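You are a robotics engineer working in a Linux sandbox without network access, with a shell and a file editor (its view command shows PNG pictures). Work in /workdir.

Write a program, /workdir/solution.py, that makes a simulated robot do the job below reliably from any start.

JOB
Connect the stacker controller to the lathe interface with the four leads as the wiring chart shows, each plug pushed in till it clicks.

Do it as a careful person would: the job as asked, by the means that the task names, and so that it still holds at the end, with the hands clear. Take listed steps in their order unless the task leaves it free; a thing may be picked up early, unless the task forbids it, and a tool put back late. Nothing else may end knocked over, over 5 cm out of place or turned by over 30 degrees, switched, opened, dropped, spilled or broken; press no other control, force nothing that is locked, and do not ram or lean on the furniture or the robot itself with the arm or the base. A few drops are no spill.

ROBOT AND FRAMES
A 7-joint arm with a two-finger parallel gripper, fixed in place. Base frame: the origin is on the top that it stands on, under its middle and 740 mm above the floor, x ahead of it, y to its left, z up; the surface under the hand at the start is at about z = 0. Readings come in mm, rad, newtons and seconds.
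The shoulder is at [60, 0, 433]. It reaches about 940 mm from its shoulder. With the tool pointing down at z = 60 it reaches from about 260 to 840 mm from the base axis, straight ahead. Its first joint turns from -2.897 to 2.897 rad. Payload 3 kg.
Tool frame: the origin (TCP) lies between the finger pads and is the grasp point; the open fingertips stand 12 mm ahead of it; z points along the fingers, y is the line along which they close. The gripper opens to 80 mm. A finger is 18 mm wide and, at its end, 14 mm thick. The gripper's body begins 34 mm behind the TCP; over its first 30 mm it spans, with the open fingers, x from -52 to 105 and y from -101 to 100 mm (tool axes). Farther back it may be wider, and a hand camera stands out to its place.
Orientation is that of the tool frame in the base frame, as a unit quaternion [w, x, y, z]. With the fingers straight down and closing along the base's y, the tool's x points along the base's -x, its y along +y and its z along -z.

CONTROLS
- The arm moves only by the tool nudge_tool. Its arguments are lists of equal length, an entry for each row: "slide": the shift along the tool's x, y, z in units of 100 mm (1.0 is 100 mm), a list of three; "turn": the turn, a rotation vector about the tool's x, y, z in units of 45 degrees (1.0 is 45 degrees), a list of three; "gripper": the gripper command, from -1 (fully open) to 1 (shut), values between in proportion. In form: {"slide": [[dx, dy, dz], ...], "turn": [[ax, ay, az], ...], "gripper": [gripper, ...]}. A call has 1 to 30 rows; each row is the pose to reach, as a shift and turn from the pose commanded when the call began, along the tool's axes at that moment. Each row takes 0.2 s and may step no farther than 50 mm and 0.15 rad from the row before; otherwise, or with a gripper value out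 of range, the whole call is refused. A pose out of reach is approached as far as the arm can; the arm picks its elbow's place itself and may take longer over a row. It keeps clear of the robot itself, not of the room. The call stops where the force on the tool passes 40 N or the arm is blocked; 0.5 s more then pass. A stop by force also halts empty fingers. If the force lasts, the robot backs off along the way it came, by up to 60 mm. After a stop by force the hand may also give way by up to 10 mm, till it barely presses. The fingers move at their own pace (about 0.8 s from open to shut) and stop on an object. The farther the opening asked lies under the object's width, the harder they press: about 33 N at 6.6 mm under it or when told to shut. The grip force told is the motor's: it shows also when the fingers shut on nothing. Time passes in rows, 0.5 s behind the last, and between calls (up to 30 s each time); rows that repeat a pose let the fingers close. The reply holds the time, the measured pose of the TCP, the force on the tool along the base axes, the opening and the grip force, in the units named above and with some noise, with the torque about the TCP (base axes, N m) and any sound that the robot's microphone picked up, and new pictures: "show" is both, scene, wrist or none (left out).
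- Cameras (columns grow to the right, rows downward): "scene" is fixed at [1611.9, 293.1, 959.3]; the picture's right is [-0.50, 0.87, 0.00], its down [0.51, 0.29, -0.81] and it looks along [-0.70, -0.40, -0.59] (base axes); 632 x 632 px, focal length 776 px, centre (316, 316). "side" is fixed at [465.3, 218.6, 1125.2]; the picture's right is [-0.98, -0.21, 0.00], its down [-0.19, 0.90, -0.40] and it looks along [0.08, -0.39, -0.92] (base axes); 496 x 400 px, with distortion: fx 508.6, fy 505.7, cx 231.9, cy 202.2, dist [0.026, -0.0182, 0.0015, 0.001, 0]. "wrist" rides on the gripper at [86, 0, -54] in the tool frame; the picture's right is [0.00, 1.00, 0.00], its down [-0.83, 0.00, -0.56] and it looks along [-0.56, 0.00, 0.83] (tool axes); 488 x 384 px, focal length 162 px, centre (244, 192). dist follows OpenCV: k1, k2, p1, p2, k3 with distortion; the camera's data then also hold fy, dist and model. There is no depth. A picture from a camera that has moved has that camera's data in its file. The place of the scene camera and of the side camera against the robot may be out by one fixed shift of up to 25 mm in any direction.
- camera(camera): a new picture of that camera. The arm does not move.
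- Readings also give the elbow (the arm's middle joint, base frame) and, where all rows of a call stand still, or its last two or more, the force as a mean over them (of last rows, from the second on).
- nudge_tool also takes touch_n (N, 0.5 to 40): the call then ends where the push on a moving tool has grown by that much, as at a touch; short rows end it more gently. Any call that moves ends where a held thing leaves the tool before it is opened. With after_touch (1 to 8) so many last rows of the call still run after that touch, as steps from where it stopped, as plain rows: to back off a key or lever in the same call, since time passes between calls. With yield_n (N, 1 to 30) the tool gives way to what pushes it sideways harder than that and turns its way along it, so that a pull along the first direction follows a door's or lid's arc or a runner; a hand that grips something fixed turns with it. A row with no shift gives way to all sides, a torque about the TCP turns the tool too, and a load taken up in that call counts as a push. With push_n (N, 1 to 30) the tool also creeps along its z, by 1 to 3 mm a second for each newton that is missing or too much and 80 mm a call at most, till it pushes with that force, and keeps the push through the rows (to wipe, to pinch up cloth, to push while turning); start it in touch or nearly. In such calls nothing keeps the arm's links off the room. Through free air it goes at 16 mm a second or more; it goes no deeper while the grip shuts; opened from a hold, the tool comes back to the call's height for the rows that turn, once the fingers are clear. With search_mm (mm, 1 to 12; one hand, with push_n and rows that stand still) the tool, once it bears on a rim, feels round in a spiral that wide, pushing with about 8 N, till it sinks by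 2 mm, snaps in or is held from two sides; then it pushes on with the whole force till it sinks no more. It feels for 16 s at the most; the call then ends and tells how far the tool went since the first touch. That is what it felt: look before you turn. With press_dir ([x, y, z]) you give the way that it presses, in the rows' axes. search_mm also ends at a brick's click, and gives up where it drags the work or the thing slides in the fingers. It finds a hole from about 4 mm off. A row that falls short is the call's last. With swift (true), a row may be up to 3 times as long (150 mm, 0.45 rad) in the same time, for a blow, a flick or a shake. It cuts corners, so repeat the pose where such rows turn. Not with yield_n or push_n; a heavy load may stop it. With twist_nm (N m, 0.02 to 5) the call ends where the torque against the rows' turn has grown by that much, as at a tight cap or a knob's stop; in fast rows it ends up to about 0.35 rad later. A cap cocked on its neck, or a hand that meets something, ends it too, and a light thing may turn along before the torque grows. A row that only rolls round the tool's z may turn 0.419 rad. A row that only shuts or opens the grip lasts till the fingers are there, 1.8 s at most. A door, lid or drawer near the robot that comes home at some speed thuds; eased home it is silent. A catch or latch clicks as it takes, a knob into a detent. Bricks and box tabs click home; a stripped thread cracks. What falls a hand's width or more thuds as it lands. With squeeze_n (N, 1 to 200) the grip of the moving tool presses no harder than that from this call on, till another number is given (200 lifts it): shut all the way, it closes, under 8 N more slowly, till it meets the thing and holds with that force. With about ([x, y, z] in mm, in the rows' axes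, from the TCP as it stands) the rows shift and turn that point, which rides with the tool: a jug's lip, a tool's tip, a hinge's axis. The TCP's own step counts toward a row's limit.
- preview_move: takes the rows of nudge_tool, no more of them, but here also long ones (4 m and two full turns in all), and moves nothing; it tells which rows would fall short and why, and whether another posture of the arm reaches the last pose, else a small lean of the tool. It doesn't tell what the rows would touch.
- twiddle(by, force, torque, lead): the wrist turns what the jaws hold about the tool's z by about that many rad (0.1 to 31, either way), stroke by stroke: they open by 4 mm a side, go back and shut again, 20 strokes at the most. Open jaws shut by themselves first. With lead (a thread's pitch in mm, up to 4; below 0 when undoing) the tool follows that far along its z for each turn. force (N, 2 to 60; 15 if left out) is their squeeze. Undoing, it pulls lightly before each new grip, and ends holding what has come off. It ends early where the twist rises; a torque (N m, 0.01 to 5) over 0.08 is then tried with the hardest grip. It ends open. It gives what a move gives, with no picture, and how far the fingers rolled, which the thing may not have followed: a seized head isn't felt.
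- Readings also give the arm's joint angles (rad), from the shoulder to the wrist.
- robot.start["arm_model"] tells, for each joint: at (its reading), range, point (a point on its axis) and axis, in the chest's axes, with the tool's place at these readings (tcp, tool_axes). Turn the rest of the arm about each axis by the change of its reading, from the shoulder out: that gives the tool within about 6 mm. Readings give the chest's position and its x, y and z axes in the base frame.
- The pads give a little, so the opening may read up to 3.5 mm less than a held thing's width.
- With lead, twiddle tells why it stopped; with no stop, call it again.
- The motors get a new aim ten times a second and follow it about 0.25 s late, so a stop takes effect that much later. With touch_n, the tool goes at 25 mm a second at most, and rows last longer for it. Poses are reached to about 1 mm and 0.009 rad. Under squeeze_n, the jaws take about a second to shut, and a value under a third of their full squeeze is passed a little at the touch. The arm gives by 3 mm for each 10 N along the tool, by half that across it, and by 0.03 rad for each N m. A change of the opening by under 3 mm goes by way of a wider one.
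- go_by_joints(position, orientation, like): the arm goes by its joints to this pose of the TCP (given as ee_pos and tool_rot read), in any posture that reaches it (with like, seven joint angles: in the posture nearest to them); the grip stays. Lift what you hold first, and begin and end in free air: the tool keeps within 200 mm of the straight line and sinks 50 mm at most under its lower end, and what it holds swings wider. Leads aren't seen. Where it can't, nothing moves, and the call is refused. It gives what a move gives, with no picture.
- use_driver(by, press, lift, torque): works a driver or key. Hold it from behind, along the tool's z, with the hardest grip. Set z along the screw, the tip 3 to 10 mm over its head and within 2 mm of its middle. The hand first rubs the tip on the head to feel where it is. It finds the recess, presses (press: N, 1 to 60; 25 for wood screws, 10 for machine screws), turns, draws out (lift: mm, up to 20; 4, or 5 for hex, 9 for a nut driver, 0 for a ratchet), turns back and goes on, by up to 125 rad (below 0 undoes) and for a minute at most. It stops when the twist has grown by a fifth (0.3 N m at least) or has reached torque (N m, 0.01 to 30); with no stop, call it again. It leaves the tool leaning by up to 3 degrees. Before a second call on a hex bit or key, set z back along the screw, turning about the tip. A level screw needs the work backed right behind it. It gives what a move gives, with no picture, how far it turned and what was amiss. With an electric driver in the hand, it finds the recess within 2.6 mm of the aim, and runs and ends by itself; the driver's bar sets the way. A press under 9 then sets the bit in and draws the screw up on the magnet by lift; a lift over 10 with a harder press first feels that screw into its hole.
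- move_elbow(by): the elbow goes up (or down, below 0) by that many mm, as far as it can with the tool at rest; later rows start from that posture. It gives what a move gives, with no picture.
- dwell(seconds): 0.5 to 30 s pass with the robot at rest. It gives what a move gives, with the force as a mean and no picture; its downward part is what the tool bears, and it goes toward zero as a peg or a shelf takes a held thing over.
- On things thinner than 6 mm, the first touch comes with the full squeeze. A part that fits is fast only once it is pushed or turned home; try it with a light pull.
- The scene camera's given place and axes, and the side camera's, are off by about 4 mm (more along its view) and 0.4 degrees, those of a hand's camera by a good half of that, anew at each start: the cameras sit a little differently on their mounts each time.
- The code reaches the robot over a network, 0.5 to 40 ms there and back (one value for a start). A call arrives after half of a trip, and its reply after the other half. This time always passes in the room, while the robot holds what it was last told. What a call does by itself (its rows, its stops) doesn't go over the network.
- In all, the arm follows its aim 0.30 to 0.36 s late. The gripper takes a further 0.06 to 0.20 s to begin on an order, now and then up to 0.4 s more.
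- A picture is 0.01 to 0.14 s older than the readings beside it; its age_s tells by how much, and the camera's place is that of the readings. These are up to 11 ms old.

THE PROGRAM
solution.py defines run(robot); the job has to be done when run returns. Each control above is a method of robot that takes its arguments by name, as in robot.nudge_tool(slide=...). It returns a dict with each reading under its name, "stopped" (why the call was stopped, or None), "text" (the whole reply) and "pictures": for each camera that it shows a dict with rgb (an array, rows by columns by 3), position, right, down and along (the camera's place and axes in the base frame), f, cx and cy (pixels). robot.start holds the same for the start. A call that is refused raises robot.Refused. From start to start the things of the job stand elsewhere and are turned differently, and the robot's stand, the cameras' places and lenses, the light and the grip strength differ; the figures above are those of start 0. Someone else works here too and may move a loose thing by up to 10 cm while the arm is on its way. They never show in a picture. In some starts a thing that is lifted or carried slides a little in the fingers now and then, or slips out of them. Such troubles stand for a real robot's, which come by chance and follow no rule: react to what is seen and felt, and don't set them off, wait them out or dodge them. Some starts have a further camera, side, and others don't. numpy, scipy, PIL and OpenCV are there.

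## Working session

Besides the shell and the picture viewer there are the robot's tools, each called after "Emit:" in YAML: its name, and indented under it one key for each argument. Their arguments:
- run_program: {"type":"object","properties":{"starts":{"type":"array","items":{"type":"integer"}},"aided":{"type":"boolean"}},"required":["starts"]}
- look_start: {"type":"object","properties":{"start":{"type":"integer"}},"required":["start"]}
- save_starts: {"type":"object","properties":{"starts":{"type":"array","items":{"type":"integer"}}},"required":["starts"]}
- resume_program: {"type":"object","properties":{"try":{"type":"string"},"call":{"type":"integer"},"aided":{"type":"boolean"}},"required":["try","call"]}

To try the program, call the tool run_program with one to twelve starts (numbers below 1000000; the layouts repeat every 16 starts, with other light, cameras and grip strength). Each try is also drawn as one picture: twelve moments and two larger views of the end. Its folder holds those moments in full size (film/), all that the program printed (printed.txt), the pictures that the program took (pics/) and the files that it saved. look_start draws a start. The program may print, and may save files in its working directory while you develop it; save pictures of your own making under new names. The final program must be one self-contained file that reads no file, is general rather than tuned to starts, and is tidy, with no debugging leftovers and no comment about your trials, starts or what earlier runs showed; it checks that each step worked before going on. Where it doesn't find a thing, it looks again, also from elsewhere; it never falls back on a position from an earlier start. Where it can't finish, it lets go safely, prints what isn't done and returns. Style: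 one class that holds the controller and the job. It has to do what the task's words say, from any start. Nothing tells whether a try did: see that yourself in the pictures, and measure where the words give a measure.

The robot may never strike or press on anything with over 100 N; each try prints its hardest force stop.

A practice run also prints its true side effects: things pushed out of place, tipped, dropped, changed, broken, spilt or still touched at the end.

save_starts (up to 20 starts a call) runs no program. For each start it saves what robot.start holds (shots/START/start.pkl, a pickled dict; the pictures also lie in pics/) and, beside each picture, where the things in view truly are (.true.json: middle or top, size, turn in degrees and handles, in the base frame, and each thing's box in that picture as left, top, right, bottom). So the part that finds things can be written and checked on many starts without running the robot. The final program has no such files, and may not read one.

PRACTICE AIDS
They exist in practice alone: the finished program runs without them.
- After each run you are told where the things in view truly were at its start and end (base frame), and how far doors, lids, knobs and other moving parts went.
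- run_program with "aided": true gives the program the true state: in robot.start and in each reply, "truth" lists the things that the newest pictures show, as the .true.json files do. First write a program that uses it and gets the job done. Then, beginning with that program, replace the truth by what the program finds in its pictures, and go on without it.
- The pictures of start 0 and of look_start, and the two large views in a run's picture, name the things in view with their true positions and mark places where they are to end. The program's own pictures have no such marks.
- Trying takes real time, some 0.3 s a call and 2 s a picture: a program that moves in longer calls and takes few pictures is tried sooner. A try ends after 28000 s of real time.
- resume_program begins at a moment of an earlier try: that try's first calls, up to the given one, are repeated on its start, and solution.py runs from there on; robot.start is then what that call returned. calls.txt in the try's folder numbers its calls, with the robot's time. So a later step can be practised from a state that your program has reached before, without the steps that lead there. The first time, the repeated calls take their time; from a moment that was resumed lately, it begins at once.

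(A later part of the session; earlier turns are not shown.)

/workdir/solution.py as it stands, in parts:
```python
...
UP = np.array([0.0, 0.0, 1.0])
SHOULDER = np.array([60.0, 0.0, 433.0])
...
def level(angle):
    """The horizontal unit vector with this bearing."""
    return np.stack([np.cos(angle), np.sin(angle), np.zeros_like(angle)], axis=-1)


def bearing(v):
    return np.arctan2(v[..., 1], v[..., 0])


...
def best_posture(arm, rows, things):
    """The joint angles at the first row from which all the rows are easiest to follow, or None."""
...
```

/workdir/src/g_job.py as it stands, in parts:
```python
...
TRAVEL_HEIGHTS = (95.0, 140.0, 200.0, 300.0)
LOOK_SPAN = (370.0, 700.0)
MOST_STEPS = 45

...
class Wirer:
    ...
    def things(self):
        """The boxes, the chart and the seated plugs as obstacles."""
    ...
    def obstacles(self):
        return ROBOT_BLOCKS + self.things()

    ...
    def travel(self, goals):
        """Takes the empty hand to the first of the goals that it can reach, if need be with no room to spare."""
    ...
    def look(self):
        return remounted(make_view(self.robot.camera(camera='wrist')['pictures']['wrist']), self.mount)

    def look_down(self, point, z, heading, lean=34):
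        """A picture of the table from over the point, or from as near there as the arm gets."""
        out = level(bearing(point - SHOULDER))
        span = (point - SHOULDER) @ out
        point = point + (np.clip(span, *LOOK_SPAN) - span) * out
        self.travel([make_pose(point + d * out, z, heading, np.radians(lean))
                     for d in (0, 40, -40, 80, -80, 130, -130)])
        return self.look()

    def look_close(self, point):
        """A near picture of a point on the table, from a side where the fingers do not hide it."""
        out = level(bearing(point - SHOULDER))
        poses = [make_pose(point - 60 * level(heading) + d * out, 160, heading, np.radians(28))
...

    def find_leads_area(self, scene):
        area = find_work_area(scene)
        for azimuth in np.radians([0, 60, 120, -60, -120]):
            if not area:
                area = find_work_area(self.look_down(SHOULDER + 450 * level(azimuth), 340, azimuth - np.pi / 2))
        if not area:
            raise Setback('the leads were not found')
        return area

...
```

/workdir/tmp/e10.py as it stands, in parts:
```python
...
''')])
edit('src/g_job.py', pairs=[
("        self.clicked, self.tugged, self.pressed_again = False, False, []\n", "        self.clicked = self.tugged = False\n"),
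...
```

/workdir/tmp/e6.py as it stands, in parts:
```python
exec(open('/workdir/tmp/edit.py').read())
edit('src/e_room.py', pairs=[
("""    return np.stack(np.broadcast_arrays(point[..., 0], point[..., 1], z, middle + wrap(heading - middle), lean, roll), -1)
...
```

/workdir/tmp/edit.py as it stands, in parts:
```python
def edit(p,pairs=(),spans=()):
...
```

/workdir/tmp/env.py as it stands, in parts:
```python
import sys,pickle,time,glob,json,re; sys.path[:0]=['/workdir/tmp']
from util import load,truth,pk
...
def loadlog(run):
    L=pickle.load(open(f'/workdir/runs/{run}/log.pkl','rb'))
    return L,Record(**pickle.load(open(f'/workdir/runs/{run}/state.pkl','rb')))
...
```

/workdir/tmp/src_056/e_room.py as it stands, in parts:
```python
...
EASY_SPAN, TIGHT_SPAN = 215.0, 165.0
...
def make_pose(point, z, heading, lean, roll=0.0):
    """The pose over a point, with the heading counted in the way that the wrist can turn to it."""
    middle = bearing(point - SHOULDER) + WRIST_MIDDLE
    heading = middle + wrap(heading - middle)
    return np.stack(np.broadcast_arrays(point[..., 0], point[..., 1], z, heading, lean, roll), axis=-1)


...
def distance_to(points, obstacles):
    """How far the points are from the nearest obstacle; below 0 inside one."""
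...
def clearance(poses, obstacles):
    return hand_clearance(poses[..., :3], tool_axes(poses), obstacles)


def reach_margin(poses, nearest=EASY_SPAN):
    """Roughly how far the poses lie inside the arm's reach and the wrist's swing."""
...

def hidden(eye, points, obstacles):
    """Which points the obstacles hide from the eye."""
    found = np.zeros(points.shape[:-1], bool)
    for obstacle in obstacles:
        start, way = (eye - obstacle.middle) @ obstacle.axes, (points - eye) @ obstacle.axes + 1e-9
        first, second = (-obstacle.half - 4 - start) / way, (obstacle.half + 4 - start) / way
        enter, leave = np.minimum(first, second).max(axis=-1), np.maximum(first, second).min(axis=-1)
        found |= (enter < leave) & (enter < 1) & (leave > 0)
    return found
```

```bash
cd /workdir; python3 - <<'E'
import sys; sys.path[:0]=['/workdir/tmp']
from edit import edit
edit('src/g_job.py',[("LOOK_SPAN = (370.0, 700.0)\n","")],
[("    def look_down(self","    def find_leads_area",'''    def look_down(self, point, z, heading, lean=34):
        self.travel(look_poses(point, z, heading, lean))
        return self.look()

    def look_close(self, point):
        """A near picture of a point on the table, from a side where the fingers do not hide it."""
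        self.travel([pose for heading in bearing(-self.bench.out) + np.radians([0, 50, -50, 100, -100])
                     for pose in look_poses(point - 60 * level(heading), 160, heading, 28)
                     if (point - pose[:3]) @ level(heading) > 25])
        return self.look()

''')])
edit('src/e_room.py',[("def hidden(eye",'''def look_poses(point, z, heading, lean):
    """Poses for a picture of the table from over the point, or from as near there as the arm gets."""
    out = level(bearing(point - SHOULDER))
    span = (point - SHOULDER) @ out
    point = point + (np.clip(span, 370, 700) - span) * out
    return [make_pose(point + d * out, z, heading, np.radians(lean)) for d in (0, 40, -40, 80, -80, 130, -130)]


def hidden(eye''')])
E
cat > tmp/t5.py <<'E'
exec(open('/workdir/tmp/env.py').read())
import collections
for run in sorted(glob.glob('/workdir/runs/045_*'))+sorted(glob.glob('/workdir/runs/056_*'))[:4]:
    L,S=loadlog(run.split('/')[-1]); w=Wirer.__new__(Wirer); w.__dict__.update(vars(S)); obs=w.obstacles(); b=w.bench
    res=collections.Counter(); bad=[]
    for a in range(-480,481,80):
        for o in range(30,431,80):
            p=b.middle+a*b.along+o*b.out+7*UP
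            if distance_to(p,obs)<10 or np.linalg.norm(p[:2])>980: continue
            found=None
            for t in (0,50,-50,100,-100):
                h=bearing(-b.out)+np.radians(t)
                for pose in look_poses(p-60*level(h),160,h,28):
                    if (p-pose[:3])@level(h)>25 and reach_margin(pose,TIGHT_SPAN)>=-10 and clearance(pose,obs)>2 and best_posture(w.arm,pose[None],w.things()) is not None:
                        found=t; break
                if found is not None: break
            res[found]+=1
            if found is None: bad.append(p[:2].round().tolist())
    print(run[-12:],dict(res),bad)
E
python3 tmp/t5.py; python3 tmp/t5.py >/dev/null 2>&1 --help; awk 'length>120 {print FILENAME": "$0}' src/*.py; cat src/[a-y]_*.py > solution.py; python3 -m py_compile solution.py && echo ok; cp solution.py tmp/final_063.py; cp -r src tmp/src_063
```

```text
045_start110 {50: 2, -50: 6, 0: 54} []
045_start111 {50: 3, -50: 5, 0: 53} []
045_start112 {50: 4, -50: 5, 100: 1, 0: 56} []
045_start113 {50: 3, -50: 6, 100: 1, 0: 54} []
045_start114 {50: 8, -50: 5, 0: 51} []
045_start115 {50: 6, -50: 6, 0: 52} []
045_start116 {50: 8, -50: 5, 0: 51} []
045_start117 {50: 2, -50: 4, 100: 1, 0: 57} []
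045_start118 {50: 2, 100: 1, -50: 3, 0: 55} []
045_start119 {50: 2, -50: 2, 0: 52} []
045_start120 {50: 6, -50: 6, 0: 52} []
045_start121 {50: 6, -50: 6, 0: 52} []
56_start1000 {50: 6, -50: 6, 0: 52} []
56_start1089 {50: 3, -50: 5, 100: 2, 0: 54} []
56_start1100 {50: 4, -50: 5, 100: 1, 0: 56} []
56_start1114 {0: 58, -50: 3, 50: 1} []
ok
```

Emit:
run_program:
  starts: [158,159,160,161,162,163,164,165,166,167,168,169]

```text
start 158: the program ran to its end; ended at 788 s after 276 calls; force stops 0; side effects: none; picture: runs/063_start158/film.png
truly, at the start (base frame, mm): yellow lead middle [544.0, 201.0, 4.0]; yellow plug middle [696.0, 440.0, 7.0], turned -35.0 degrees; yellow plug middle [397.0, -42.0, 7.0], turned -35.0 degrees; blue lead middle [400.0, 271.0, 3.0]; blue plug middle [599.0, 475.0, 7.0], turned -43.0 degrees; blue plug middle [201.0, 68.0, 7.0], turned -43.0 degrees; red lead middle [523.0, 197.0, 3.0]; red plug middle [728.0, 389.0, 7.0], turned -44.0 degrees; red plug middle [343.0, -21.0, 7.0], turned -34.0 degrees; green lead middle [420.0, 127.0, 3.0]; green plug middle [606.0, 342.0, 7.0], turned -39.0 degrees; green plug middle [234.0, -89.0, 7.0], turned -40.0 degrees
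truly, at the end (base frame, mm): yellow lead middle [498.0, 206.0, 22.0]; yellow plug middle [703.0, 230.0, 50.0], turned -107.0 degrees; yellow plug middle [477.0, 4.0, 49.0], turned -135.0 degrees; blue lead middle [457.0, 148.0, 25.0]; blue plug middle [668.0, 195.0, 49.0], turned -15.0 degrees; blue plug middle [406.0, -67.0, 50.0], turned 129.0 degrees; red lead middle [480.0, 211.0, 22.0]; red plug middle [632.0, 159.0, 50.0], turned 24.0 degrees; red plug middle [512.0, 40.0, 49.0], turned 164.0 degrees; green lead middle [424.0, 147.0, 24.0]; green plug middle [597.0, 124.0, 50.0], turned -109.0 degrees; green plug middle [442.0, -31.0, 50.0], turned -140.0 degrees
All four leads are connected as the chart shows.

start 159: the program ran to its end; ended at 685 s after 216 calls; force stops 0; side effects: none; picture: runs/063_start159/film.png
truly, at the start (base frame, mm): yellow lead middle [470.0, 103.0, 3.0]; yellow plug middle [682.0, 294.0, 7.0], turned -48.0 degrees; yellow plug middle [257.0, -86.0, 7.0], turned -47.0 degrees; blue lead middle [505.0, 281.0, 6.0]; blue plug middle [729.0, 452.0, 7.0], turned 121.0 degrees; blue plug middle [261.0, 145.0, 7.0], turned -78.0 degrees; red lead middle [575.0, 216.0, 3.0]; red plug middle [788.0, 405.0, 7.0], turned -47.0 degrees; red plug middle [362.0, 27.0, 7.0], turned -45.0 degrees; green lead middle [397.0, 238.0, 3.0]; green plug middle [599.0, 437.0, 7.0], turned -49.0 degrees; green plug middle [186.0, 50.0, 7.0], turned -58.0 degrees
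truly, at the end (base frame, mm): yellow lead middle [461.0, 240.0, 22.0]; yellow plug middle [668.0, 266.0, 50.0], turned -135.0 degrees; yellow plug middle [442.0, 39.0, 50.0], turned 147.0 degrees; blue lead middle [422.0, 184.0, 30.0]; blue plug middle [632.0, 230.0, 50.0], turned 45.0 degrees; blue plug middle [371.0, -31.0, 50.0], turned 126.0 degrees; red lead middle [434.0, 237.0, 21.0]; red plug middle [597.0, 195.0, 50.0], turned 41.0 degrees; red plug middle [477.0, 75.0, 50.0], turned -135.0 degrees; green lead middle [387.0, 184.0, 26.0]; green plug middle [562.0, 160.0, 51.0], turned 108.0 degrees; green plug middle [406.0, 4.0, 50.0], turned -108.0 degrees
All four leads are connected as the chart shows.

start 160: the program ran to its end; ended at 705 s after 260 calls; force stops 0; side effects: none; picture: runs/063_start160/film.png
truly, at the start (base frame, mm): yellow lead middle [552.0, -181.0, 3.0]; yellow plug middle [830.0, -125.0, 7.0], turned -86.0 degrees; yellow plug middle [271.0, -225.0, 7.0], turned -80.0 degrees; blue lead middle [540.0, -150.0, 5.0]; blue plug middle [818.0, -208.0, 7.0], turned -95.0 degrees; blue plug middle [260.0, -97.0, 7.0], turned -96.0 degrees; red lead middle [399.0, -288.0, 3.0]; red plug middle [682.0, -309.0, 7.0], turned -93.0 degrees; red plug middle [115.0, -266.0, 7.0], turned -93.0 degrees; green lead middle [432.0, -138.0, 3.0]; green plug middle [712.0, -127.0, 7.0], turned -95.0 degrees; green plug middle [151.0, -136.0, 7.0], turned -101.0 degrees
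truly, at the end (base frame, mm): yellow lead middle [483.0, -212.0, 22.0]; yellow plug middle [660.0, -335.0, 50.0], turned -85.0 degrees; yellow plug middle [340.0, -335.0, 50.0], turned 167.0 degrees; blue lead middle [437.0, -221.0, 24.0]; blue plug middle [610.0, -335.0, 50.0], turned -118.0 degrees; blue plug middle [240.0, -335.0, 50.0], turned 179.0 degrees; red lead middle [476.0, -189.0, 23.0]; red plug middle [560.0, -335.0, 50.0], turned 180.0 degrees; red plug middle [390.0, -335.0, 50.0], turned 81.0 degrees; green lead middle [407.0, -195.0, 25.0]; green plug middle [510.0, -335.0, 50.0], turned 134.0 degrees; green plug middle [290.0, -335.0, 50.0], turned 139.0 degrees
Trying again: the lead slipped out of the fingers.
Trying again: the lead slipped out of the fingers.
All four leads are connected as the chart shows.

start 161: the program ran to its end; ended at 679 s after 229 calls; force stops 0; side effects: none; picture: runs/063_start161/film.png
truly, at the start (base frame, mm): yellow lead middle [337.0, 304.0, 3.0]; yellow plug middle [364.0, 586.0, 7.0], turned -4.0 degrees; yellow plug middle [311.0, 23.0, 7.0], turned 0.0 degrees; blue lead middle [197.0, 308.0, 4.0]; blue plug middle [164.0, 556.0, 7.0], turned 153.0 degrees; blue plug middle [266.0, 53.0, 7.0], turned -10.0 degrees; red lead middle [300.0, 409.0, 4.0]; red plug middle [268.0, 690.0, 7.0], turned 8.0 degrees; red plug middle [339.0, 128.0, 7.0], turned -2.0 degrees; green lead middle [202.0, 327.0, 3.0]; green plug middle [202.0, 611.0, 7.0], turned 0.0 degrees; green plug middle [192.0, 44.0, 7.0], turned -1.0 degrees
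truly, at the end (base frame, mm): yellow lead middle [257.0, 448.0, 21.0]; yellow plug middle [385.0, 610.0, 50.0], turned -81.0 degrees; yellow plug middle [384.0, 290.0, 50.0], turned -107.0 degrees; blue lead middle [269.0, 375.0, 29.0]; blue plug middle [385.0, 560.0, 50.0], turned 90.0 degrees; blue plug middle [385.0, 190.0, 50.0], turned 90.0 degrees; red lead middle [239.0, 427.0, 23.0]; red plug middle [384.0, 510.0, 50.0], turned 90.0 degrees; red plug middle [384.0, 340.0, 50.0], turned -90.0 degrees; green lead middle [245.0, 353.0, 25.0]; green plug middle [384.0, 460.0, 50.0], turned -12.0 degrees; green plug middle [385.0, 240.0, 50.0], turned 111.0 degrees
All four leads are connected as the chart shows.

start 162: the program ran to its end; ended at 920 s after 305 calls; force stops 0; side effects: none; picture: runs/063_start162/film.png
truly, at the start (base frame, mm): yellow lead middle [401.0, -244.0, 3.0]; yellow plug middle [686.0, -233.0, 7.0], turned -86.0 degrees; yellow plug middle [117.0, -255.0, 7.0], turned -86.0 degrees; blue lead middle [361.0, -168.0, 3.0]; blue plug middle [644.0, -153.0, 7.0], turned -78.0 degrees; blue plug middle [78.0, -165.0, 7.0], turned -89.0 degrees; red lead middle [342.0, -344.0, 3.0]; red plug middle [626.0, -356.0, 7.0], turned -92.0 degrees; red plug middle [57.0, -331.0, 7.0], turned -91.0 degrees; green lead middle [385.0, -205.0, 7.0]; green plug middle [650.0, -114.0, 7.0], turned 116.0 degrees; green plug middle [108.0, -212.0, 7.0], turned -104.0 degrees
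truly, at the end (base frame, mm): yellow lead middle [396.0, -257.0, 21.0]; yellow plug middle [560.0, -385.0, 50.0], turned -42.0 degrees; yellow plug middle [240.0, -385.0, 50.0], turned 14.0 degrees; blue lead middle [327.0, -266.0, 37.0]; blue plug middle [510.0, -384.0, 50.0], turned 65.0 degrees; blue plug middle [140.0, -385.0, 50.0], turned -44.0 degrees; red lead middle [375.0, -239.0, 23.0]; red plug middle [460.0, -385.0, 50.0], turned 180.0 degrees; red plug middle [290.0, -385.0, 50.0], turned 171.0 degrees; green lead middle [291.0, -246.0, 27.0]; green plug middle [410.0, -385.0, 50.0], turned 0.0 degrees; green plug middle [190.0, -385.0, 50.0], turned 0.0 degrees
Trying again: the fingers landed on something.
All four leads are connected as the chart shows.

start 163: the program ran to its end; ended at 648 s after 236 calls; force stops 0; side effects: none; picture: runs/063_start163/film.png
truly, at the start (base frame, mm): yellow lead middle [455.0, -315.0, 3.0]; yellow plug middle [740.0, -304.0, 7.0], turned -87.0 degrees; yellow plug middle [171.0, -326.0, 7.0], turned -86.0 degrees; blue lead middle [515.0, -64.0, 3.0]; blue plug middle [799.0, -54.0, 7.0], turned -87.0 degrees; blue plug middle [230.0, -74.0, 7.0], turned -87.0 degrees; red lead middle [322.0, -304.0, 3.0]; red plug middle [606.0, -291.0, 7.0], turned -87.0 degrees; red plug middle [37.0, -316.0, 7.0], turned -86.0 degrees; green lead middle [449.0, -153.0, 3.0]; green plug middle [732.0, -122.0, 7.0], turned -82.0 degrees; green plug middle [166.0, -185.0, 7.0], turned -82.0 degrees
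truly, at the end (base frame, mm): yellow lead middle [448.0, -206.0, 22.0]; yellow plug middle [610.0, -334.0, 50.0], turned -77.0 degrees; yellow plug middle [290.0, -334.0, 50.0], turned 86.0 degrees; blue lead middle [378.0, -218.0, 31.0]; blue plug middle [560.0, -334.0, 50.0], turned -118.0 degrees; blue plug middle [190.0, -334.0, 50.0], turned -15.0 degrees; red lead middle [419.0, -189.0, 23.0]; red plug middle [510.0, -334.0, 51.0], turned 25.0 degrees; red plug middle [340.0, -334.0, 50.0], turned 55.0 degrees; green lead middle [386.0, -202.0, 26.0]; green plug middle [460.0, -334.0, 49.0], turned -87.0 degrees; green plug middle [240.0, -334.0, 50.0], turned 179.0 degrees
Trying again: the fingers landed on something.
All four leads are connected as the chart shows.

start 164: the program ran to its end; ended at 624 s after 215 calls; force stops 0; side effects: none; picture: runs/063_start164/film.png
truly, at the start (base frame, mm): yellow lead middle [434.0, -309.0, 4.0]; yellow plug middle [712.0, -327.0, 7.0], turned -83.0 degrees; yellow plug middle [155.0, -275.0, 7.0], turned -88.0 degrees; blue lead middle [405.0, -129.0, 3.0]; blue plug middle [689.0, -108.0, 7.0], turned -85.0 degrees; blue plug middle [121.0, -150.0, 7.0], turned -85.0 degrees; red lead middle [408.0, -286.0, 3.0]; red plug middle [683.0, -247.0, 7.0], turned -92.0 degrees; red plug middle [135.0, -332.0, 7.0], turned -94.0 degrees; green lead middle [283.0, -181.0, 3.0]; green plug middle [562.0, -127.0, 7.0], turned -66.0 degrees; green plug middle [4.0, -236.0, 7.0], turned -78.0 degrees
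truly, at the end (base frame, mm): yellow lead middle [399.0, -256.0, 22.0]; yellow plug middle [560.0, -385.0, 50.0], turned -18.0 degrees; yellow plug middle [240.0, -385.0, 50.0], turned 57.0 degrees; blue lead middle [296.0, -308.0, 42.0]; blue plug middle [509.0, -384.0, 50.0], turned -71.0 degrees; blue plug middle [140.0, -385.0, 50.0], turned 180.0 degrees; red lead middle [376.0, -239.0, 21.0]; red plug middle [460.0, -384.0, 49.0], turned -61.0 degrees; red plug middle [290.0, -385.0, 50.0], turned 180.0 degrees; green lead middle [355.0, -269.0, 37.0]; green plug middle [410.0, -384.0, 51.0], turned 2.0 degrees; green plug middle [190.0, -385.0, 50.0], turned 180.0 degrees
All four leads are connected as the chart shows.

start 165: the program ran to its end; ended at 687 s after 252 calls; force stops 0; side effects: none; picture: runs/063_start165/film.png
truly, at the start (base frame, mm): yellow lead middle [350.0, -206.0, 3.0]; yellow plug middle [634.0, -190.0, 7.0], turned -86.0 degrees; yellow plug middle [66.0, -221.0, 7.0], turned -85.0 degrees; blue lead middle [572.0, -9.0, 3.0]; blue plug middle [855.0, 20.0, 7.0], turned -83.0 degrees; blue plug middle [289.0, -39.0, 7.0], turned -83.0 degrees; red lead middle [552.0, -238.0, 3.0]; red plug middle [836.0, -234.0, 7.0], turned -88.0 degrees; red plug middle [267.0, -242.0, 7.0], turned -88.0 degrees; green lead middle [554.0, -109.0, 3.0]; green plug middle [837.0, -82.0, 7.0], turned -83.0 degrees; green plug middle [270.0, -137.0, 7.0], turned -83.0 degrees
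truly, at the end (base frame, mm): yellow lead middle [500.0, -156.0, 22.0]; yellow plug middle [660.0, -285.0, 50.0], turned -44.0 degrees; yellow plug middle [340.0, -284.0, 50.0], turned 46.0 degrees; blue lead middle [426.0, -167.0, 31.0]; blue plug middle [610.0, -285.0, 50.0], turned -164.0 degrees; blue plug middle [240.0, -285.0, 50.0], turned 174.0 degrees; red lead middle [475.0, -139.0, 21.0]; red plug middle [560.0, -284.0, 49.0], turned -69.0 degrees; red plug middle [390.0, -284.0, 50.0], turned -49.0 degrees; green lead middle [396.0, -146.0, 22.0]; green plug middle [510.0, -285.0, 50.0], turned -9.0 degrees; green plug middle [290.0, -285.0, 50.0], turned 41.0 degrees
Trying again: the lead slipped out of the fingers.
All four leads are connected as the chart shows.

start 166: the program ran to its end; ended at 639 s after 226 calls; force stops 0; side effects: none; picture: runs/063_start166/film.png
truly, at the start (base frame, mm): yellow lead middle [569.0, -137.0, 3.0]; yellow plug middle [842.0, -193.0, 7.0], turned -95.0 degrees; yellow plug middle [294.0, -98.0, 7.0], turned -84.0 degrees; blue lead middle [458.0, 39.0, 3.0]; blue plug middle [743.0, 42.0, 7.0], turned -89.0 degrees; blue plug middle [174.0, 37.0, 7.0], turned -89.0 degrees; red lead middle [415.0, -152.0, 4.0]; red plug middle [698.0, -123.0, 7.0], turned -93.0 degrees; red plug middle [132.0, -171.0, 7.0], turned -82.0 degrees; green lead middle [472.0, -49.0, 3.0]; green plug middle [756.0, -55.0, 7.0], turned -90.0 degrees; green plug middle [187.0, -44.0, 7.0], turned -90.0 degrees
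truly, at the end (base frame, mm): yellow lead middle [508.0, -111.0, 23.0]; yellow plug middle [660.0, -234.0, 50.0], turned -48.0 degrees; yellow plug middle [340.0, -234.0, 50.0], turned -180.0 degrees; blue lead middle [427.0, -119.0, 24.0]; blue plug middle [610.0, -234.0, 50.0], turned -16.0 degrees; blue plug middle [240.0, -234.0, 50.0], turned 1.0 degrees; red lead middle [449.0, -95.0, 36.0]; red plug middle [560.0, -234.0, 50.0], turned -19.0 degrees; red plug middle [390.0, -235.0, 50.0], turned 12.0 degrees; green lead middle [406.0, -95.0, 23.0]; green plug middle [510.0, -234.0, 50.0], turned -38.0 degrees; green plug middle [290.0, -234.0, 50.0], turned -130.0 degrees
All four leads are connected as the chart shows.

start 167: the program ran to its end; ended at 853 s after 281 calls; force stops 0; side effects: none; picture: runs/063_start167/film.png
truly, at the start (base frame, mm): yellow lead middle [444.0, -225.0, 3.0]; yellow plug middle [729.0, -221.0, 7.0], turned -88.0 degrees; yellow plug middle [160.0, -228.0, 7.0], turned -88.0 degrees; blue lead middle [525.0, 11.0, 3.0]; blue plug middle [805.0, -37.0, 7.0], turned -99.0 degrees; blue plug middle [244.0, 59.0, 7.0], turned -99.0 degrees; red lead middle [508.0, -106.0, 3.0]; red plug middle [792.0, -120.0, 7.0], turned -92.0 degrees; red plug middle [224.0, -91.0, 7.0], turned -92.0 degrees; green lead middle [336.0, -144.0, 3.0]; green plug middle [621.0, -133.0, 7.0], turned -86.0 degrees; green plug middle [52.0, -156.0, 7.0], turned -87.0 degrees
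truly, at the end (base frame, mm): yellow lead middle [449.0, -106.0, 20.0]; yellow plug middle [610.0, -235.0, 50.0], turned -140.0 degrees; yellow plug middle [290.0, -234.0, 49.0], turned 177.0 degrees; blue lead middle [378.0, -119.0, 23.0]; blue plug middle [560.0, -235.0, 50.0], turned -15.0 degrees; blue plug middle [190.0, -234.0, 50.0], turned 3.0 degrees; red lead middle [437.0, -90.0, 23.0]; red plug middle [510.0, -234.0, 49.0], turned -43.0 degrees; red plug middle [340.0, -235.0, 50.0], turned -15.0 degrees; green lead middle [314.0, -110.0, 39.0]; green plug middle [460.0, -235.0, 50.0], turned -180.0 degrees; green plug middle [240.0, -235.0, 50.0], turned -179.0 degrees
Trying again: the fingers did not get hold of the green lead.
All four leads are connected as the chart shows.

start 168: the program ran to its end; ended at 878 s after 307 calls; force stops 0; side effects: none; picture: runs/063_start168/film.png
truly, at the start (base frame, mm): yellow lead middle [472.0, -287.0, 3.0]; yellow plug middle [756.0, -300.0, 7.0], turned -93.0 degrees; yellow plug middle [189.0, -290.0, 7.0], turned -89.0 degrees; blue lead middle [472.0, -58.0, 3.0]; blue plug middle [752.0, -112.0, 7.0], turned -100.0 degrees; red lead middle [327.0, -278.0, 5.0]; red plug middle [552.0, -130.0, 7.0], turned -42.0 degrees; red plug middle [52.0, -314.0, 7.0], turned -88.0 degrees; green lead middle [318.0, -225.0, 3.0]; green plug middle [602.0, -241.0, 7.0], turned -92.0 degrees; green plug middle [34.0, -211.0, 7.0], turned -92.0 degrees
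truly, at the end (base frame, mm): yellow lead middle [451.0, -207.0, 20.0]; yellow plug middle [610.0, -334.0, 49.0], turned -106.0 degrees; yellow plug middle [290.0, -334.0, 50.0], turned -88.0 degrees; blue lead middle [379.0, -217.0, 34.0]; blue plug middle [560.0, -334.0, 50.0], turned -162.0 degrees; blue plug middle [190.0, -334.0, 50.0], turned 17.0 degrees; red lead middle [473.0, -248.0, 23.0]; red plug middle [510.0, -334.0, 49.0], turned 180.0 degrees; red plug middle [340.0, -334.0, 49.0], turned 83.0 degrees; green lead middle [321.0, -204.0, 29.0]; green plug middle [460.0, -334.0, 50.0], turned 20.0 degrees; green plug middle [240.0, -334.0, 50.0], turned 0.0 degrees
All four leads are connected as the chart shows.

start 169: the program ran to its end; ended at 848 s after 314 calls; force stops 0; side effects: none; picture: runs/063_start169/film.png
truly, at the start (base frame, mm): yellow lead middle [470.0, -247.0, 4.0]; yellow plug middle [749.0, -295.0, 7.0], turned -91.0 degrees; yellow plug middle [191.0, -207.0, 7.0], turned -88.0 degrees; blue lead middle [492.0, -106.0, 3.0]; blue plug middle [776.0, -95.0, 7.0], turned -87.0 degrees; blue plug middle [207.0, -116.0, 7.0], turned -87.0 degrees; red lead middle [500.0, -201.0, 4.0]; red plug middle [782.0, -183.0, 7.0], turned -81.0 degrees; red plug middle [233.0, -152.0, 7.0], turned 179.0 degrees; green lead middle [371.0, -249.0, 5.0]; green plug middle [643.0, -176.0, 8.0], turned -155.0 degrees; green plug middle [89.0, -260.0, 7.0], turned -94.0 degrees
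truly, at the end (base frame, mm): yellow lead middle [434.0, -218.0, 40.0]; yellow plug middle [610.0, -335.0, 50.0], turned -179.0 degrees; yellow plug middle [290.0, -334.0, 49.0], turned 85.0 degrees; blue lead middle [389.0, -221.0, 28.0]; blue plug middle [560.0, -335.0, 50.0], turned 18.0 degrees; blue plug middle [190.0, -335.0, 50.0], turned -148.0 degrees; red lead middle [463.0, -205.0, 36.0]; red plug middle [510.0, -334.0, 51.0], turned 180.0 degrees; red plug middle [340.0, -335.0, 50.0], turned 96.0 degrees; green lead middle [351.0, -214.0, 24.0]; green plug middle [460.0, -335.0, 50.0], turned 0.0 degrees; green plug middle [240.0, -335.0, 50.0], turned -180.0 degrees
Trying again: the fingers did not get hold of the red lead.
Trying again: the fingers landed on something.
All four leads are connected as the chart shows.
```

View /workdir/runs/063_start168/film.png

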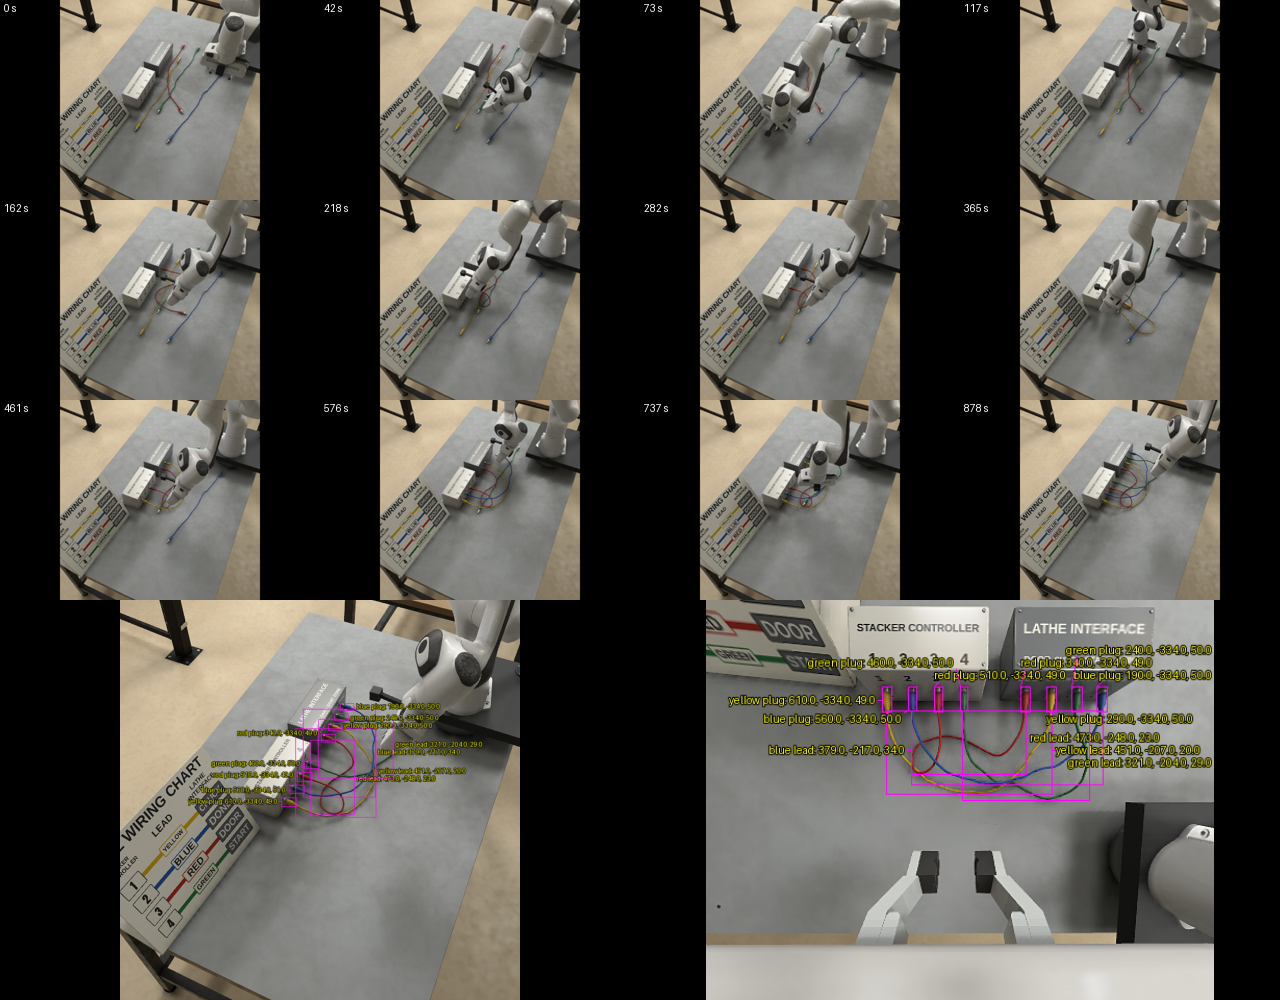

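Emit:
run_program:
  starts: [170,171,172,173,174,175,176,177,178,179,180,184]

```text
start 170: the program ran to its end; ended at 658 s after 246 calls; force stops 0; side effects: none; picture: runs/064_start170/film.png
truly, at the start (base frame, mm): yellow lead middle [362.0, -455.0, 3.0]; yellow plug middle [554.0, -665.0, 7.0], turned -137.0 degrees; yellow plug middle [170.0, -244.0, 7.0], turned -136.0 degrees; blue lead middle [473.0, -378.0, 5.0]; blue plug middle [644.0, -597.0, 7.0], turned 58.0 degrees; blue plug middle [313.0, -149.0, 7.0], turned -130.0 degrees; red lead middle [255.0, -435.0, 3.0]; red plug middle [450.0, -642.0, 7.0], turned -136.0 degrees; red plug middle [61.0, -227.0, 7.0], turned -136.0 degrees; green lead middle [425.0, -331.0, 3.0]; green plug middle [655.0, -499.0, 7.0], turned -122.0 degrees; green plug middle [197.0, -161.0, 7.0], turned -125.0 degrees
truly, at the end (base frame, mm): yellow lead middle [346.0, -427.0, 22.0]; yellow plug middle [372.0, -632.0, 50.0], turned -20.0 degrees; yellow plug middle [145.0, -406.0, 50.0], turned -27.0 degrees; blue lead middle [287.0, -384.0, 29.0]; blue plug middle [336.0, -597.0, 50.0], turned -45.0 degrees; blue plug middle [75.0, -336.0, 50.0], turned -45.0 degrees; red lead middle [350.0, -407.0, 22.0]; red plug middle [301.0, -562.0, 49.0], turned -47.0 degrees; red plug middle [181.0, -441.0, 50.0], turned -132.0 degrees; green lead middle [289.0, -352.0, 25.0]; green plug middle [266.0, -526.0, 50.0], turned -54.0 degrees; green plug middle [110.0, -371.0, 50.0], turned 72.0 degrees
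Trying again: the lead slipped out of the fingers.
Trying again: the lead slipped out of the fingers.
All four leads are connected as the chart shows.

start 171: the program ran to its end; ended at 852 s after 290 calls; force stops 0; side effects: none; picture: runs/064_start171/film.png
truly, at the start (base frame, mm): yellow lead middle [566.0, -119.0, 3.0]; yellow plug middle [846.0, -73.0, 7.0], turned -82.0 degrees; yellow plug middle [283.0, -156.0, 7.0], turned -80.0 degrees; blue lead middle [606.0, -35.0, 5.0]; blue plug middle [885.0, -28.0, 7.0], turned 101.0 degrees; blue plug middle [347.0, 56.0, 7.0], turned -127.0 degrees; red lead middle [507.0, -96.0, 4.0]; red plug middle [788.0, -122.0, 7.0], turned -94.0 degrees; red plug middle [224.0, -71.0, 7.0], turned -96.0 degrees; green lead middle [573.0, 30.0, 3.0]; green plug middle [853.0, 81.0, 7.0], turned -76.0 degrees; green plug middle [295.0, -31.0, 7.0], turned -78.0 degrees
truly, at the end (base frame, mm): yellow lead middle [595.0, -57.0, 20.0]; yellow plug middle [760.0, -184.0, 50.0], turned -28.0 degrees; yellow plug middle [440.0, -184.0, 50.0], turned 20.0 degrees; blue lead middle [527.0, -70.0, 25.0]; blue plug middle [710.0, -184.0, 50.0], turned -105.0 degrees; blue plug middle [340.0, -184.0, 50.0], turned -80.0 degrees; red lead middle [571.0, -39.0, 23.0]; red plug middle [660.0, -184.0, 50.0], turned 37.0 degrees; red plug middle [490.0, -184.0, 50.0], turned 104.0 degrees; green lead middle [496.0, -45.0, 23.0]; green plug middle [610.0, -184.0, 50.0], turned -90.0 degrees; green plug middle [390.0, -184.0, 50.0], turned 167.0 degrees
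Trying again: the yellow plug is not where it was seen.
Trying again: the lead slipped out of the fingers.
All four leads are connected as the chart shows.

start 172: the program ran to its end; ended at 649 s after 225 calls; force stops 0; side effects: none; picture: runs/064_start172/film.png
truly, at the start (base frame, mm): yellow lead middle [509.0, -228.0, 4.0]; yellow plug middle [792.0, -219.0, 7.0], turned -85.0 degrees; yellow plug middle [226.0, -228.0, 7.0], turned -91.0 degrees; blue lead middle [399.0, -163.0, 6.0]; blue plug middle [680.0, -116.0, 7.0], turned -85.0 degrees; blue plug middle [117.0, -195.0, 7.0], turned 89.0 degrees; red lead middle [583.0, -224.0, 3.0]; red plug middle [856.0, -157.0, 7.0], turned -78.0 degrees; red plug middle [309.0, -279.0, 7.0], turned -87.0 degrees; green lead middle [419.0, -179.0, 3.0]; green plug middle [700.0, -167.0, 7.0], turned -78.0 degrees; green plug middle [139.0, -158.0, 7.0], turned -90.0 degrees
truly, at the end (base frame, mm): yellow lead middle [508.0, -207.0, 24.0]; yellow plug middle [660.0, -335.0, 50.0], turned -159.0 degrees; yellow plug middle [340.0, -334.0, 50.0], turned -42.0 degrees; blue lead middle [427.0, -216.0, 27.0]; blue plug middle [610.0, -335.0, 50.0], turned -179.0 degrees; blue plug middle [240.0, -335.0, 50.0], turned 180.0 degrees; red lead middle [479.0, -188.0, 24.0]; red plug middle [560.0, -335.0, 50.0], turned -8.0 degrees; red plug middle [390.0, -335.0, 50.0], turned 180.0 degrees; green lead middle [365.0, -203.0, 36.0]; green plug middle [510.0, -335.0, 50.0], turned 0.0 degrees; green plug middle [290.0, -335.0, 50.0], turned 1.0 degrees
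All four leads are connected as the chart shows.

start 173: the program ran to its end; ended at 819 s after 291 calls; force stops 0; side effects: none; picture: runs/064_start173/film.png
truly, at the start (base frame, mm): yellow lead middle [367.0, -250.0, 3.0]; yellow plug middle [648.0, -206.0, 7.0], turned -80.0 degrees; yellow plug middle [85.0, -293.0, 7.0], turned -80.0 degrees; blue lead middle [552.0, -188.0, 3.0]; blue plug middle [832.0, -149.0, 7.0], turned -84.0 degrees; blue plug middle [274.0, -236.0, 7.0], turned -84.0 degrees; red lead middle [534.0, -283.0, 3.0]; red plug middle [815.0, -244.0, 7.0], turned -81.0 degrees; red plug middle [252.0, -322.0, 7.0], turned -81.0 degrees; green lead middle [520.0, -184.0, 4.0]; green plug middle [804.0, -200.0, 7.0], turned -91.0 degrees; green plug middle [238.0, -173.0, 7.0], turned -89.0 degrees
truly, at the end (base frame, mm): yellow lead middle [489.0, -208.0, 23.0]; yellow plug middle [660.0, -335.0, 50.0], turned -180.0 degrees; yellow plug middle [340.0, -335.0, 50.0], turned 157.0 degrees; blue lead middle [425.0, -218.0, 27.0]; blue plug middle [610.0, -335.0, 50.0], turned -101.0 degrees; blue plug middle [240.0, -335.0, 50.0], turned 1.0 degrees; red lead middle [401.0, -223.0, 35.0]; red plug middle [559.0, -334.0, 50.0], turned -35.0 degrees; red plug middle [390.0, -334.0, 50.0], turned 85.0 degrees; green lead middle [400.0, -205.0, 24.0]; green plug middle [510.0, -335.0, 50.0], turned 29.0 degrees; green plug middle [290.0, -334.0, 49.0], turned 178.0 degrees
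Trying again: the lead slipped out of the fingers.
Trying again: the fingers landed on something.
All four leads are connected as the chart shows.

start 174: the program ran to its end; ended at 722 s after 254 calls; force stops 0; side effects: none; picture: runs/064_start174/film.png
truly, at the start (base frame, mm): yellow lead middle [543.0, 201.0, 4.0]; yellow plug middle [696.0, 441.0, 7.0], turned -35.0 degrees; yellow plug middle [397.0, -42.0, 7.0], turned -35.0 degrees; blue lead middle [400.0, 271.0, 3.0]; blue plug middle [599.0, 475.0, 7.0], turned -43.0 degrees; blue plug middle [201.0, 68.0, 7.0], turned -43.0 degrees; red lead middle [523.0, 197.0, 3.0]; red plug middle [728.0, 390.0, 7.0], turned -44.0 degrees; red plug middle [343.0, -21.0, 7.0], turned -34.0 degrees; green lead middle [419.0, 127.0, 3.0]; green plug middle [606.0, 342.0, 7.0], turned -39.0 degrees; green plug middle [234.0, -88.0, 7.0], turned -40.0 degrees
truly, at the end (base frame, mm): yellow lead middle [500.0, 208.0, 20.0]; yellow plug middle [703.0, 230.0, 50.0], turned -32.0 degrees; yellow plug middle [477.0, 4.0, 50.0], turned -137.0 degrees; blue lead middle [460.0, 149.0, 24.0]; blue plug middle [668.0, 195.0, 50.0], turned 0.0 degrees; blue plug middle [406.0, -67.0, 50.0], turned 91.0 degrees; red lead middle [480.0, 196.0, 24.0]; red plug middle [633.0, 160.0, 50.0], turned 32.0 degrees; red plug middle [512.0, 39.0, 50.0], turned -135.0 degrees; green lead middle [453.0, 163.0, 24.0]; green plug middle [597.0, 124.0, 50.0], turned -85.0 degrees; green plug middle [442.0, -31.0, 50.0], turned -142.0 degrees
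All four leads are connected as the chart shows.

start 175: the program ran to its end; ended at 763 s after 249 calls; force stops 0; side effects: none; picture: runs/064_start175/film.png
truly, at the start (base frame, mm): yellow lead middle [471.0, 103.0, 3.0]; yellow plug middle [682.0, 293.0, 7.0], turned -48.0 degrees; yellow plug middle [257.0, -86.0, 7.0], turned -47.0 degrees; blue lead middle [505.0, 281.0, 6.0]; blue plug middle [729.0, 452.0, 7.0], turned 121.0 degrees; blue plug middle [261.0, 145.0, 7.0], turned -78.0 degrees; red lead middle [575.0, 216.0, 3.0]; red plug middle [788.0, 405.0, 7.0], turned -48.0 degrees; red plug middle [362.0, 27.0, 7.0], turned -45.0 degrees; green lead middle [397.0, 238.0, 3.0]; green plug middle [599.0, 437.0, 7.0], turned -49.0 degrees; green plug middle [186.0, 50.0, 7.0], turned -58.0 degrees
truly, at the end (base frame, mm): yellow lead middle [461.0, 242.0, 22.0]; yellow plug middle [667.0, 265.0, 50.0], turned -133.0 degrees; yellow plug middle [442.0, 39.0, 50.0], turned 136.0 degrees; blue lead middle [422.0, 183.0, 28.0]; blue plug middle [632.0, 230.0, 50.0], turned 45.0 degrees; blue plug middle [371.0, -31.0, 50.0], turned 175.0 degrees; red lead middle [433.0, 235.0, 19.0]; red plug middle [597.0, 195.0, 50.0], turned -55.0 degrees; red plug middle [477.0, 75.0, 50.0], turned -136.0 degrees; green lead middle [388.0, 183.0, 25.0]; green plug middle [562.0, 159.0, 50.0], turned 28.0 degrees; green plug middle [406.0, 4.0, 50.0], turned -47.0 degrees
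All four leads are connected as the chart shows.

start 176: the program ran to its end; ended at 664 s after 230 calls; force stops 0; side effects: none; picture: runs/064_start176/film.png
truly, at the start (base frame, mm): yellow lead middle [552.0, -181.0, 3.0]; yellow plug middle [830.0, -125.0, 7.0], turned -86.0 degrees; yellow plug middle [271.0, -225.0, 7.0], turned -80.0 degrees; blue lead middle [540.0, -150.0, 5.0]; blue plug middle [818.0, -208.0, 7.0], turned -95.0 degrees; blue plug middle [260.0, -97.0, 7.0], turned -96.0 degrees; red lead middle [399.0, -288.0, 3.0]; red plug middle [682.0, -309.0, 7.0], turned -93.0 degrees; red plug middle [115.0, -266.0, 7.0], turned -93.0 degrees; green lead middle [432.0, -138.0, 3.0]; green plug middle [712.0, -127.0, 7.0], turned -95.0 degrees; green plug middle [151.0, -136.0, 7.0], turned -101.0 degrees
truly, at the end (base frame, mm): yellow lead middle [483.0, -212.0, 22.0]; yellow plug middle [660.0, -335.0, 50.0], turned -79.0 degrees; yellow plug middle [340.0, -335.0, 50.0], turned 25.0 degrees; blue lead middle [437.0, -221.0, 25.0]; blue plug middle [610.0, -335.0, 50.0], turned 2.0 degrees; blue plug middle [240.0, -335.0, 50.0], turned 180.0 degrees; red lead middle [478.0, -189.0, 23.0]; red plug middle [560.0, -334.0, 50.0], turned 35.0 degrees; red plug middle [390.0, -335.0, 50.0], turned 169.0 degrees; green lead middle [400.0, -195.0, 26.0]; green plug middle [509.0, -334.0, 50.0], turned 12.0 degrees; green plug middle [289.0, -334.0, 51.0], turned -88.0 degrees
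All four leads are connected as the chart shows.

start 177: the program ran to its end; ended at 675 s after 231 calls; force stops 0; side effects: none; picture: runs/064_start177/film.png
truly, at the start (base frame, mm): yellow lead middle [337.0, 304.0, 3.0]; yellow plug middle [364.0, 586.0, 7.0], turned -4.0 degrees; yellow plug middle [311.0, 23.0, 7.0], turned 0.0 degrees; blue lead middle [197.0, 308.0, 4.0]; blue plug middle [164.0, 556.0, 7.0], turned 153.0 degrees; blue plug middle [266.0, 53.0, 7.0], turned -10.0 degrees; red lead middle [300.0, 409.0, 4.0]; red plug middle [268.0, 690.0, 7.0], turned 8.0 degrees; red plug middle [339.0, 128.0, 7.0], turned -2.0 degrees; green lead middle [202.0, 327.0, 3.0]; green plug middle [202.0, 611.0, 7.0], turned 0.0 degrees; green plug middle [192.0, 44.0, 7.0], turned -1.0 degrees
truly, at the end (base frame, mm): yellow lead middle [256.0, 449.0, 22.0]; yellow plug middle [385.0, 610.0, 50.0], turned -90.0 degrees; yellow plug middle [385.0, 290.0, 50.0], turned 149.0 degrees; blue lead middle [269.0, 374.0, 29.0]; blue plug middle [385.0, 560.0, 50.0], turned 90.0 degrees; blue plug middle [384.0, 190.0, 50.0], turned 91.0 degrees; red lead middle [240.0, 423.0, 23.0]; red plug middle [385.0, 510.0, 50.0], turned 90.0 degrees; red plug middle [384.0, 340.0, 51.0], turned 86.0 degrees; green lead middle [245.0, 353.0, 25.0]; green plug middle [385.0, 460.0, 50.0], turned -78.0 degrees; green plug middle [385.0, 240.0, 50.0], turned -170.0 degrees
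All four leads are connected as the chart shows.

start 178: the program ran to its end; ended at 708 s after 245 calls; force stops 0; side effects: none; picture: runs/064_start178/film.png
truly, at the start (base frame, mm): yellow lead middle [401.0, -244.0, 3.0]; yellow plug middle [686.0, -233.0, 7.0], turned -86.0 degrees; yellow plug middle [117.0, -255.0, 7.0], turned -86.0 degrees; blue lead middle [361.0, -168.0, 3.0]; blue plug middle [644.0, -153.0, 7.0], turned -78.0 degrees; blue plug middle [78.0, -165.0, 7.0], turned -89.0 degrees; red lead middle [342.0, -344.0, 3.0]; red plug middle [626.0, -356.0, 7.0], turned -92.0 degrees; red plug middle [57.0, -331.0, 7.0], turned -91.0 degrees; green lead middle [385.0, -205.0, 7.0]; green plug middle [650.0, -114.0, 7.0], turned 116.0 degrees; green plug middle [108.0, -212.0, 7.0], turned -104.0 degrees
truly, at the end (base frame, mm): yellow lead middle [398.0, -257.0, 21.0]; yellow plug middle [560.0, -385.0, 50.0], turned -72.0 degrees; yellow plug middle [240.0, -385.0, 50.0], turned 7.0 degrees; blue lead middle [327.0, -279.0, 32.0]; blue plug middle [510.0, -385.0, 50.0], turned 0.0 degrees; blue plug middle [140.0, -384.0, 50.0], turned 0.0 degrees; red lead middle [329.0, -250.0, 29.0]; red plug middle [460.0, -385.0, 50.0], turned -180.0 degrees; red plug middle [290.0, -385.0, 50.0], turned 126.0 degrees; green lead middle [358.0, -272.0, 33.0]; green plug middle [410.0, -385.0, 50.0], turned 4.0 degrees; green plug middle [190.0, -385.0, 50.0], turned -180.0 degrees
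Trying again: the fingers landed on something.
All four leads are connected as the chart shows.

start 179: the program ran to its end; ended at 678 s after 247 calls; force stops 0; side effects: none; picture: runs/064_start179/film.png
truly, at the start (base frame, mm): yellow lead middle [455.0, -315.0, 3.0]; yellow plug middle [739.0, -304.0, 7.0], turned -87.0 degrees; yellow plug middle [171.0, -326.0, 7.0], turned -86.0 degrees; blue lead middle [515.0, -64.0, 3.0]; blue plug middle [799.0, -54.0, 7.0], turned -87.0 degrees; blue plug middle [230.0, -74.0, 7.0], turned -87.0 degrees; red lead middle [322.0, -304.0, 3.0]; red plug middle [606.0, -292.0, 7.0], turned -87.0 degrees; red plug middle [37.0, -316.0, 7.0], turned -86.0 degrees; green lead middle [449.0, -153.0, 3.0]; green plug middle [732.0, -122.0, 7.0], turned -82.0 degrees; green plug middle [166.0, -185.0, 7.0], turned -83.0 degrees
truly, at the end (base frame, mm): yellow lead middle [445.0, -207.0, 20.0]; yellow plug middle [610.0, -335.0, 50.0], turned -99.0 degrees; yellow plug middle [290.0, -334.0, 50.0], turned 163.0 degrees; blue lead middle [380.0, -216.0, 28.0]; blue plug middle [560.0, -335.0, 50.0], turned 119.0 degrees; blue plug middle [190.0, -334.0, 50.0], turned 69.0 degrees; red lead middle [391.0, -203.0, 24.0]; red plug middle [510.0, -334.0, 51.0], turned 163.0 degrees; red plug middle [340.0, -335.0, 50.0], turned 162.0 degrees; green lead middle [364.0, -194.0, 26.0]; green plug middle [460.0, -334.0, 49.0], turned -107.0 degrees; green plug middle [240.0, -335.0, 50.0], turned 180.0 degrees
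Trying again: the lead slipped out of the fingers.
All four leads are connected as the chart shows.

start 180: the program ran to its end; ended at 902 s after 329 calls; force stops 0; side effects: none; picture: runs/064_start180/film.png
truly, at the start (base frame, mm): yellow lead middle [434.0, -309.0, 4.0]; yellow plug middle [712.0, -327.0, 7.0], turned -83.0 degrees; yellow plug middle [155.0, -275.0, 7.0], turned -88.0 degrees; blue lead middle [405.0, -129.0, 3.0]; blue plug middle [689.0, -108.0, 7.0], turned -85.0 degrees; blue plug middle [121.0, -150.0, 7.0], turned -85.0 degrees; red lead middle [408.0, -286.0, 3.0]; red plug middle [683.0, -247.0, 7.0], turned -92.0 degrees; red plug middle [135.0, -332.0, 7.0], turned -94.0 degrees; green lead middle [283.0, -181.0, 3.0]; green plug middle [562.0, -127.0, 7.0], turned -66.0 degrees; green plug middle [4.0, -236.0, 7.0], turned -78.0 degrees
truly, at the end (base frame, mm): yellow lead middle [402.0, -256.0, 23.0]; yellow plug middle [560.0, -385.0, 50.0], turned -177.0 degrees; yellow plug middle [240.0, -385.0, 50.0], turned 43.0 degrees; blue lead middle [327.0, -266.0, 30.0]; blue plug middle [510.0, -385.0, 50.0], turned -147.0 degrees; blue plug middle [140.0, -385.0, 50.0], turned 179.0 degrees; red lead middle [383.0, -240.0, 21.0]; red plug middle [460.0, -385.0, 50.0], turned -72.0 degrees; red plug middle [290.0, -385.0, 50.0], turned 180.0 degrees; green lead middle [302.0, -243.0, 28.0]; green plug middle [410.0, -385.0, 50.0], turned 0.0 degrees; green plug middle [190.0, -384.0, 49.0], turned 2.0 degrees
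Trying again: there is no room for the fingers at the yellow lead.
Trying again: the fingers landed on something.
Trying again: the fingers landed on something.
Trying again: the fingers landed on something.
All four leads are connected as the chart shows.

start 184: the program ran to its end; ended at 935 s after 323 calls; force stops 0; side effects: none; picture: runs/064_start184/film.png
truly, at the start (base frame, mm): yellow lead middle [472.0, -287.0, 3.0]; yellow plug middle [756.0, -301.0, 7.0], turned -93.0 degrees; yellow plug middle [189.0, -290.0, 7.0], turned -89.0 degrees; blue lead middle [472.0, -58.0, 3.0]; blue plug middle [752.0, -113.0, 7.0], turned -100.0 degrees; blue plug middle [193.0, -4.0, 7.0], turned -100.0 degrees; red lead middle [327.0, -278.0, 5.0]; red plug middle [552.0, -131.0, 7.0], turned -42.0 degrees; red plug middle [52.0, -314.0, 7.0], turned -88.0 degrees; green lead middle [318.0, -225.0, 3.0]; green plug middle [602.0, -241.0, 7.0], turned -92.0 degrees; green plug middle [34.0, -211.0, 7.0], turned -92.0 degrees
truly, at the end (base frame, mm): yellow lead middle [448.0, -207.0, 22.0]; yellow plug middle [610.0, -335.0, 50.0], turned -15.0 degrees; yellow plug middle [290.0, -334.0, 51.0], turned -103.0 degrees; blue lead middle [378.0, -219.0, 28.0]; blue plug middle [560.0, -335.0, 50.0], turned -8.0 degrees; blue plug middle [190.0, -335.0, 50.0], turned 6.0 degrees; red lead middle [493.0, -256.0, 24.0]; red plug middle [510.0, -335.0, 50.0], turned -178.0 degrees; red plug middle [340.0, -335.0, 50.0], turned 179.0 degrees; green lead middle [335.0, -194.0, 34.0]; green plug middle [460.0, -335.0, 50.0], turned -6.0 degrees; green plug middle [240.0, -335.0, 50.0], turned -154.0 degrees
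Trying again: the fingers landed on something.
Trying again: the red plug does not sit right in the fingers.
All four leads are connected as the chart shows.
```

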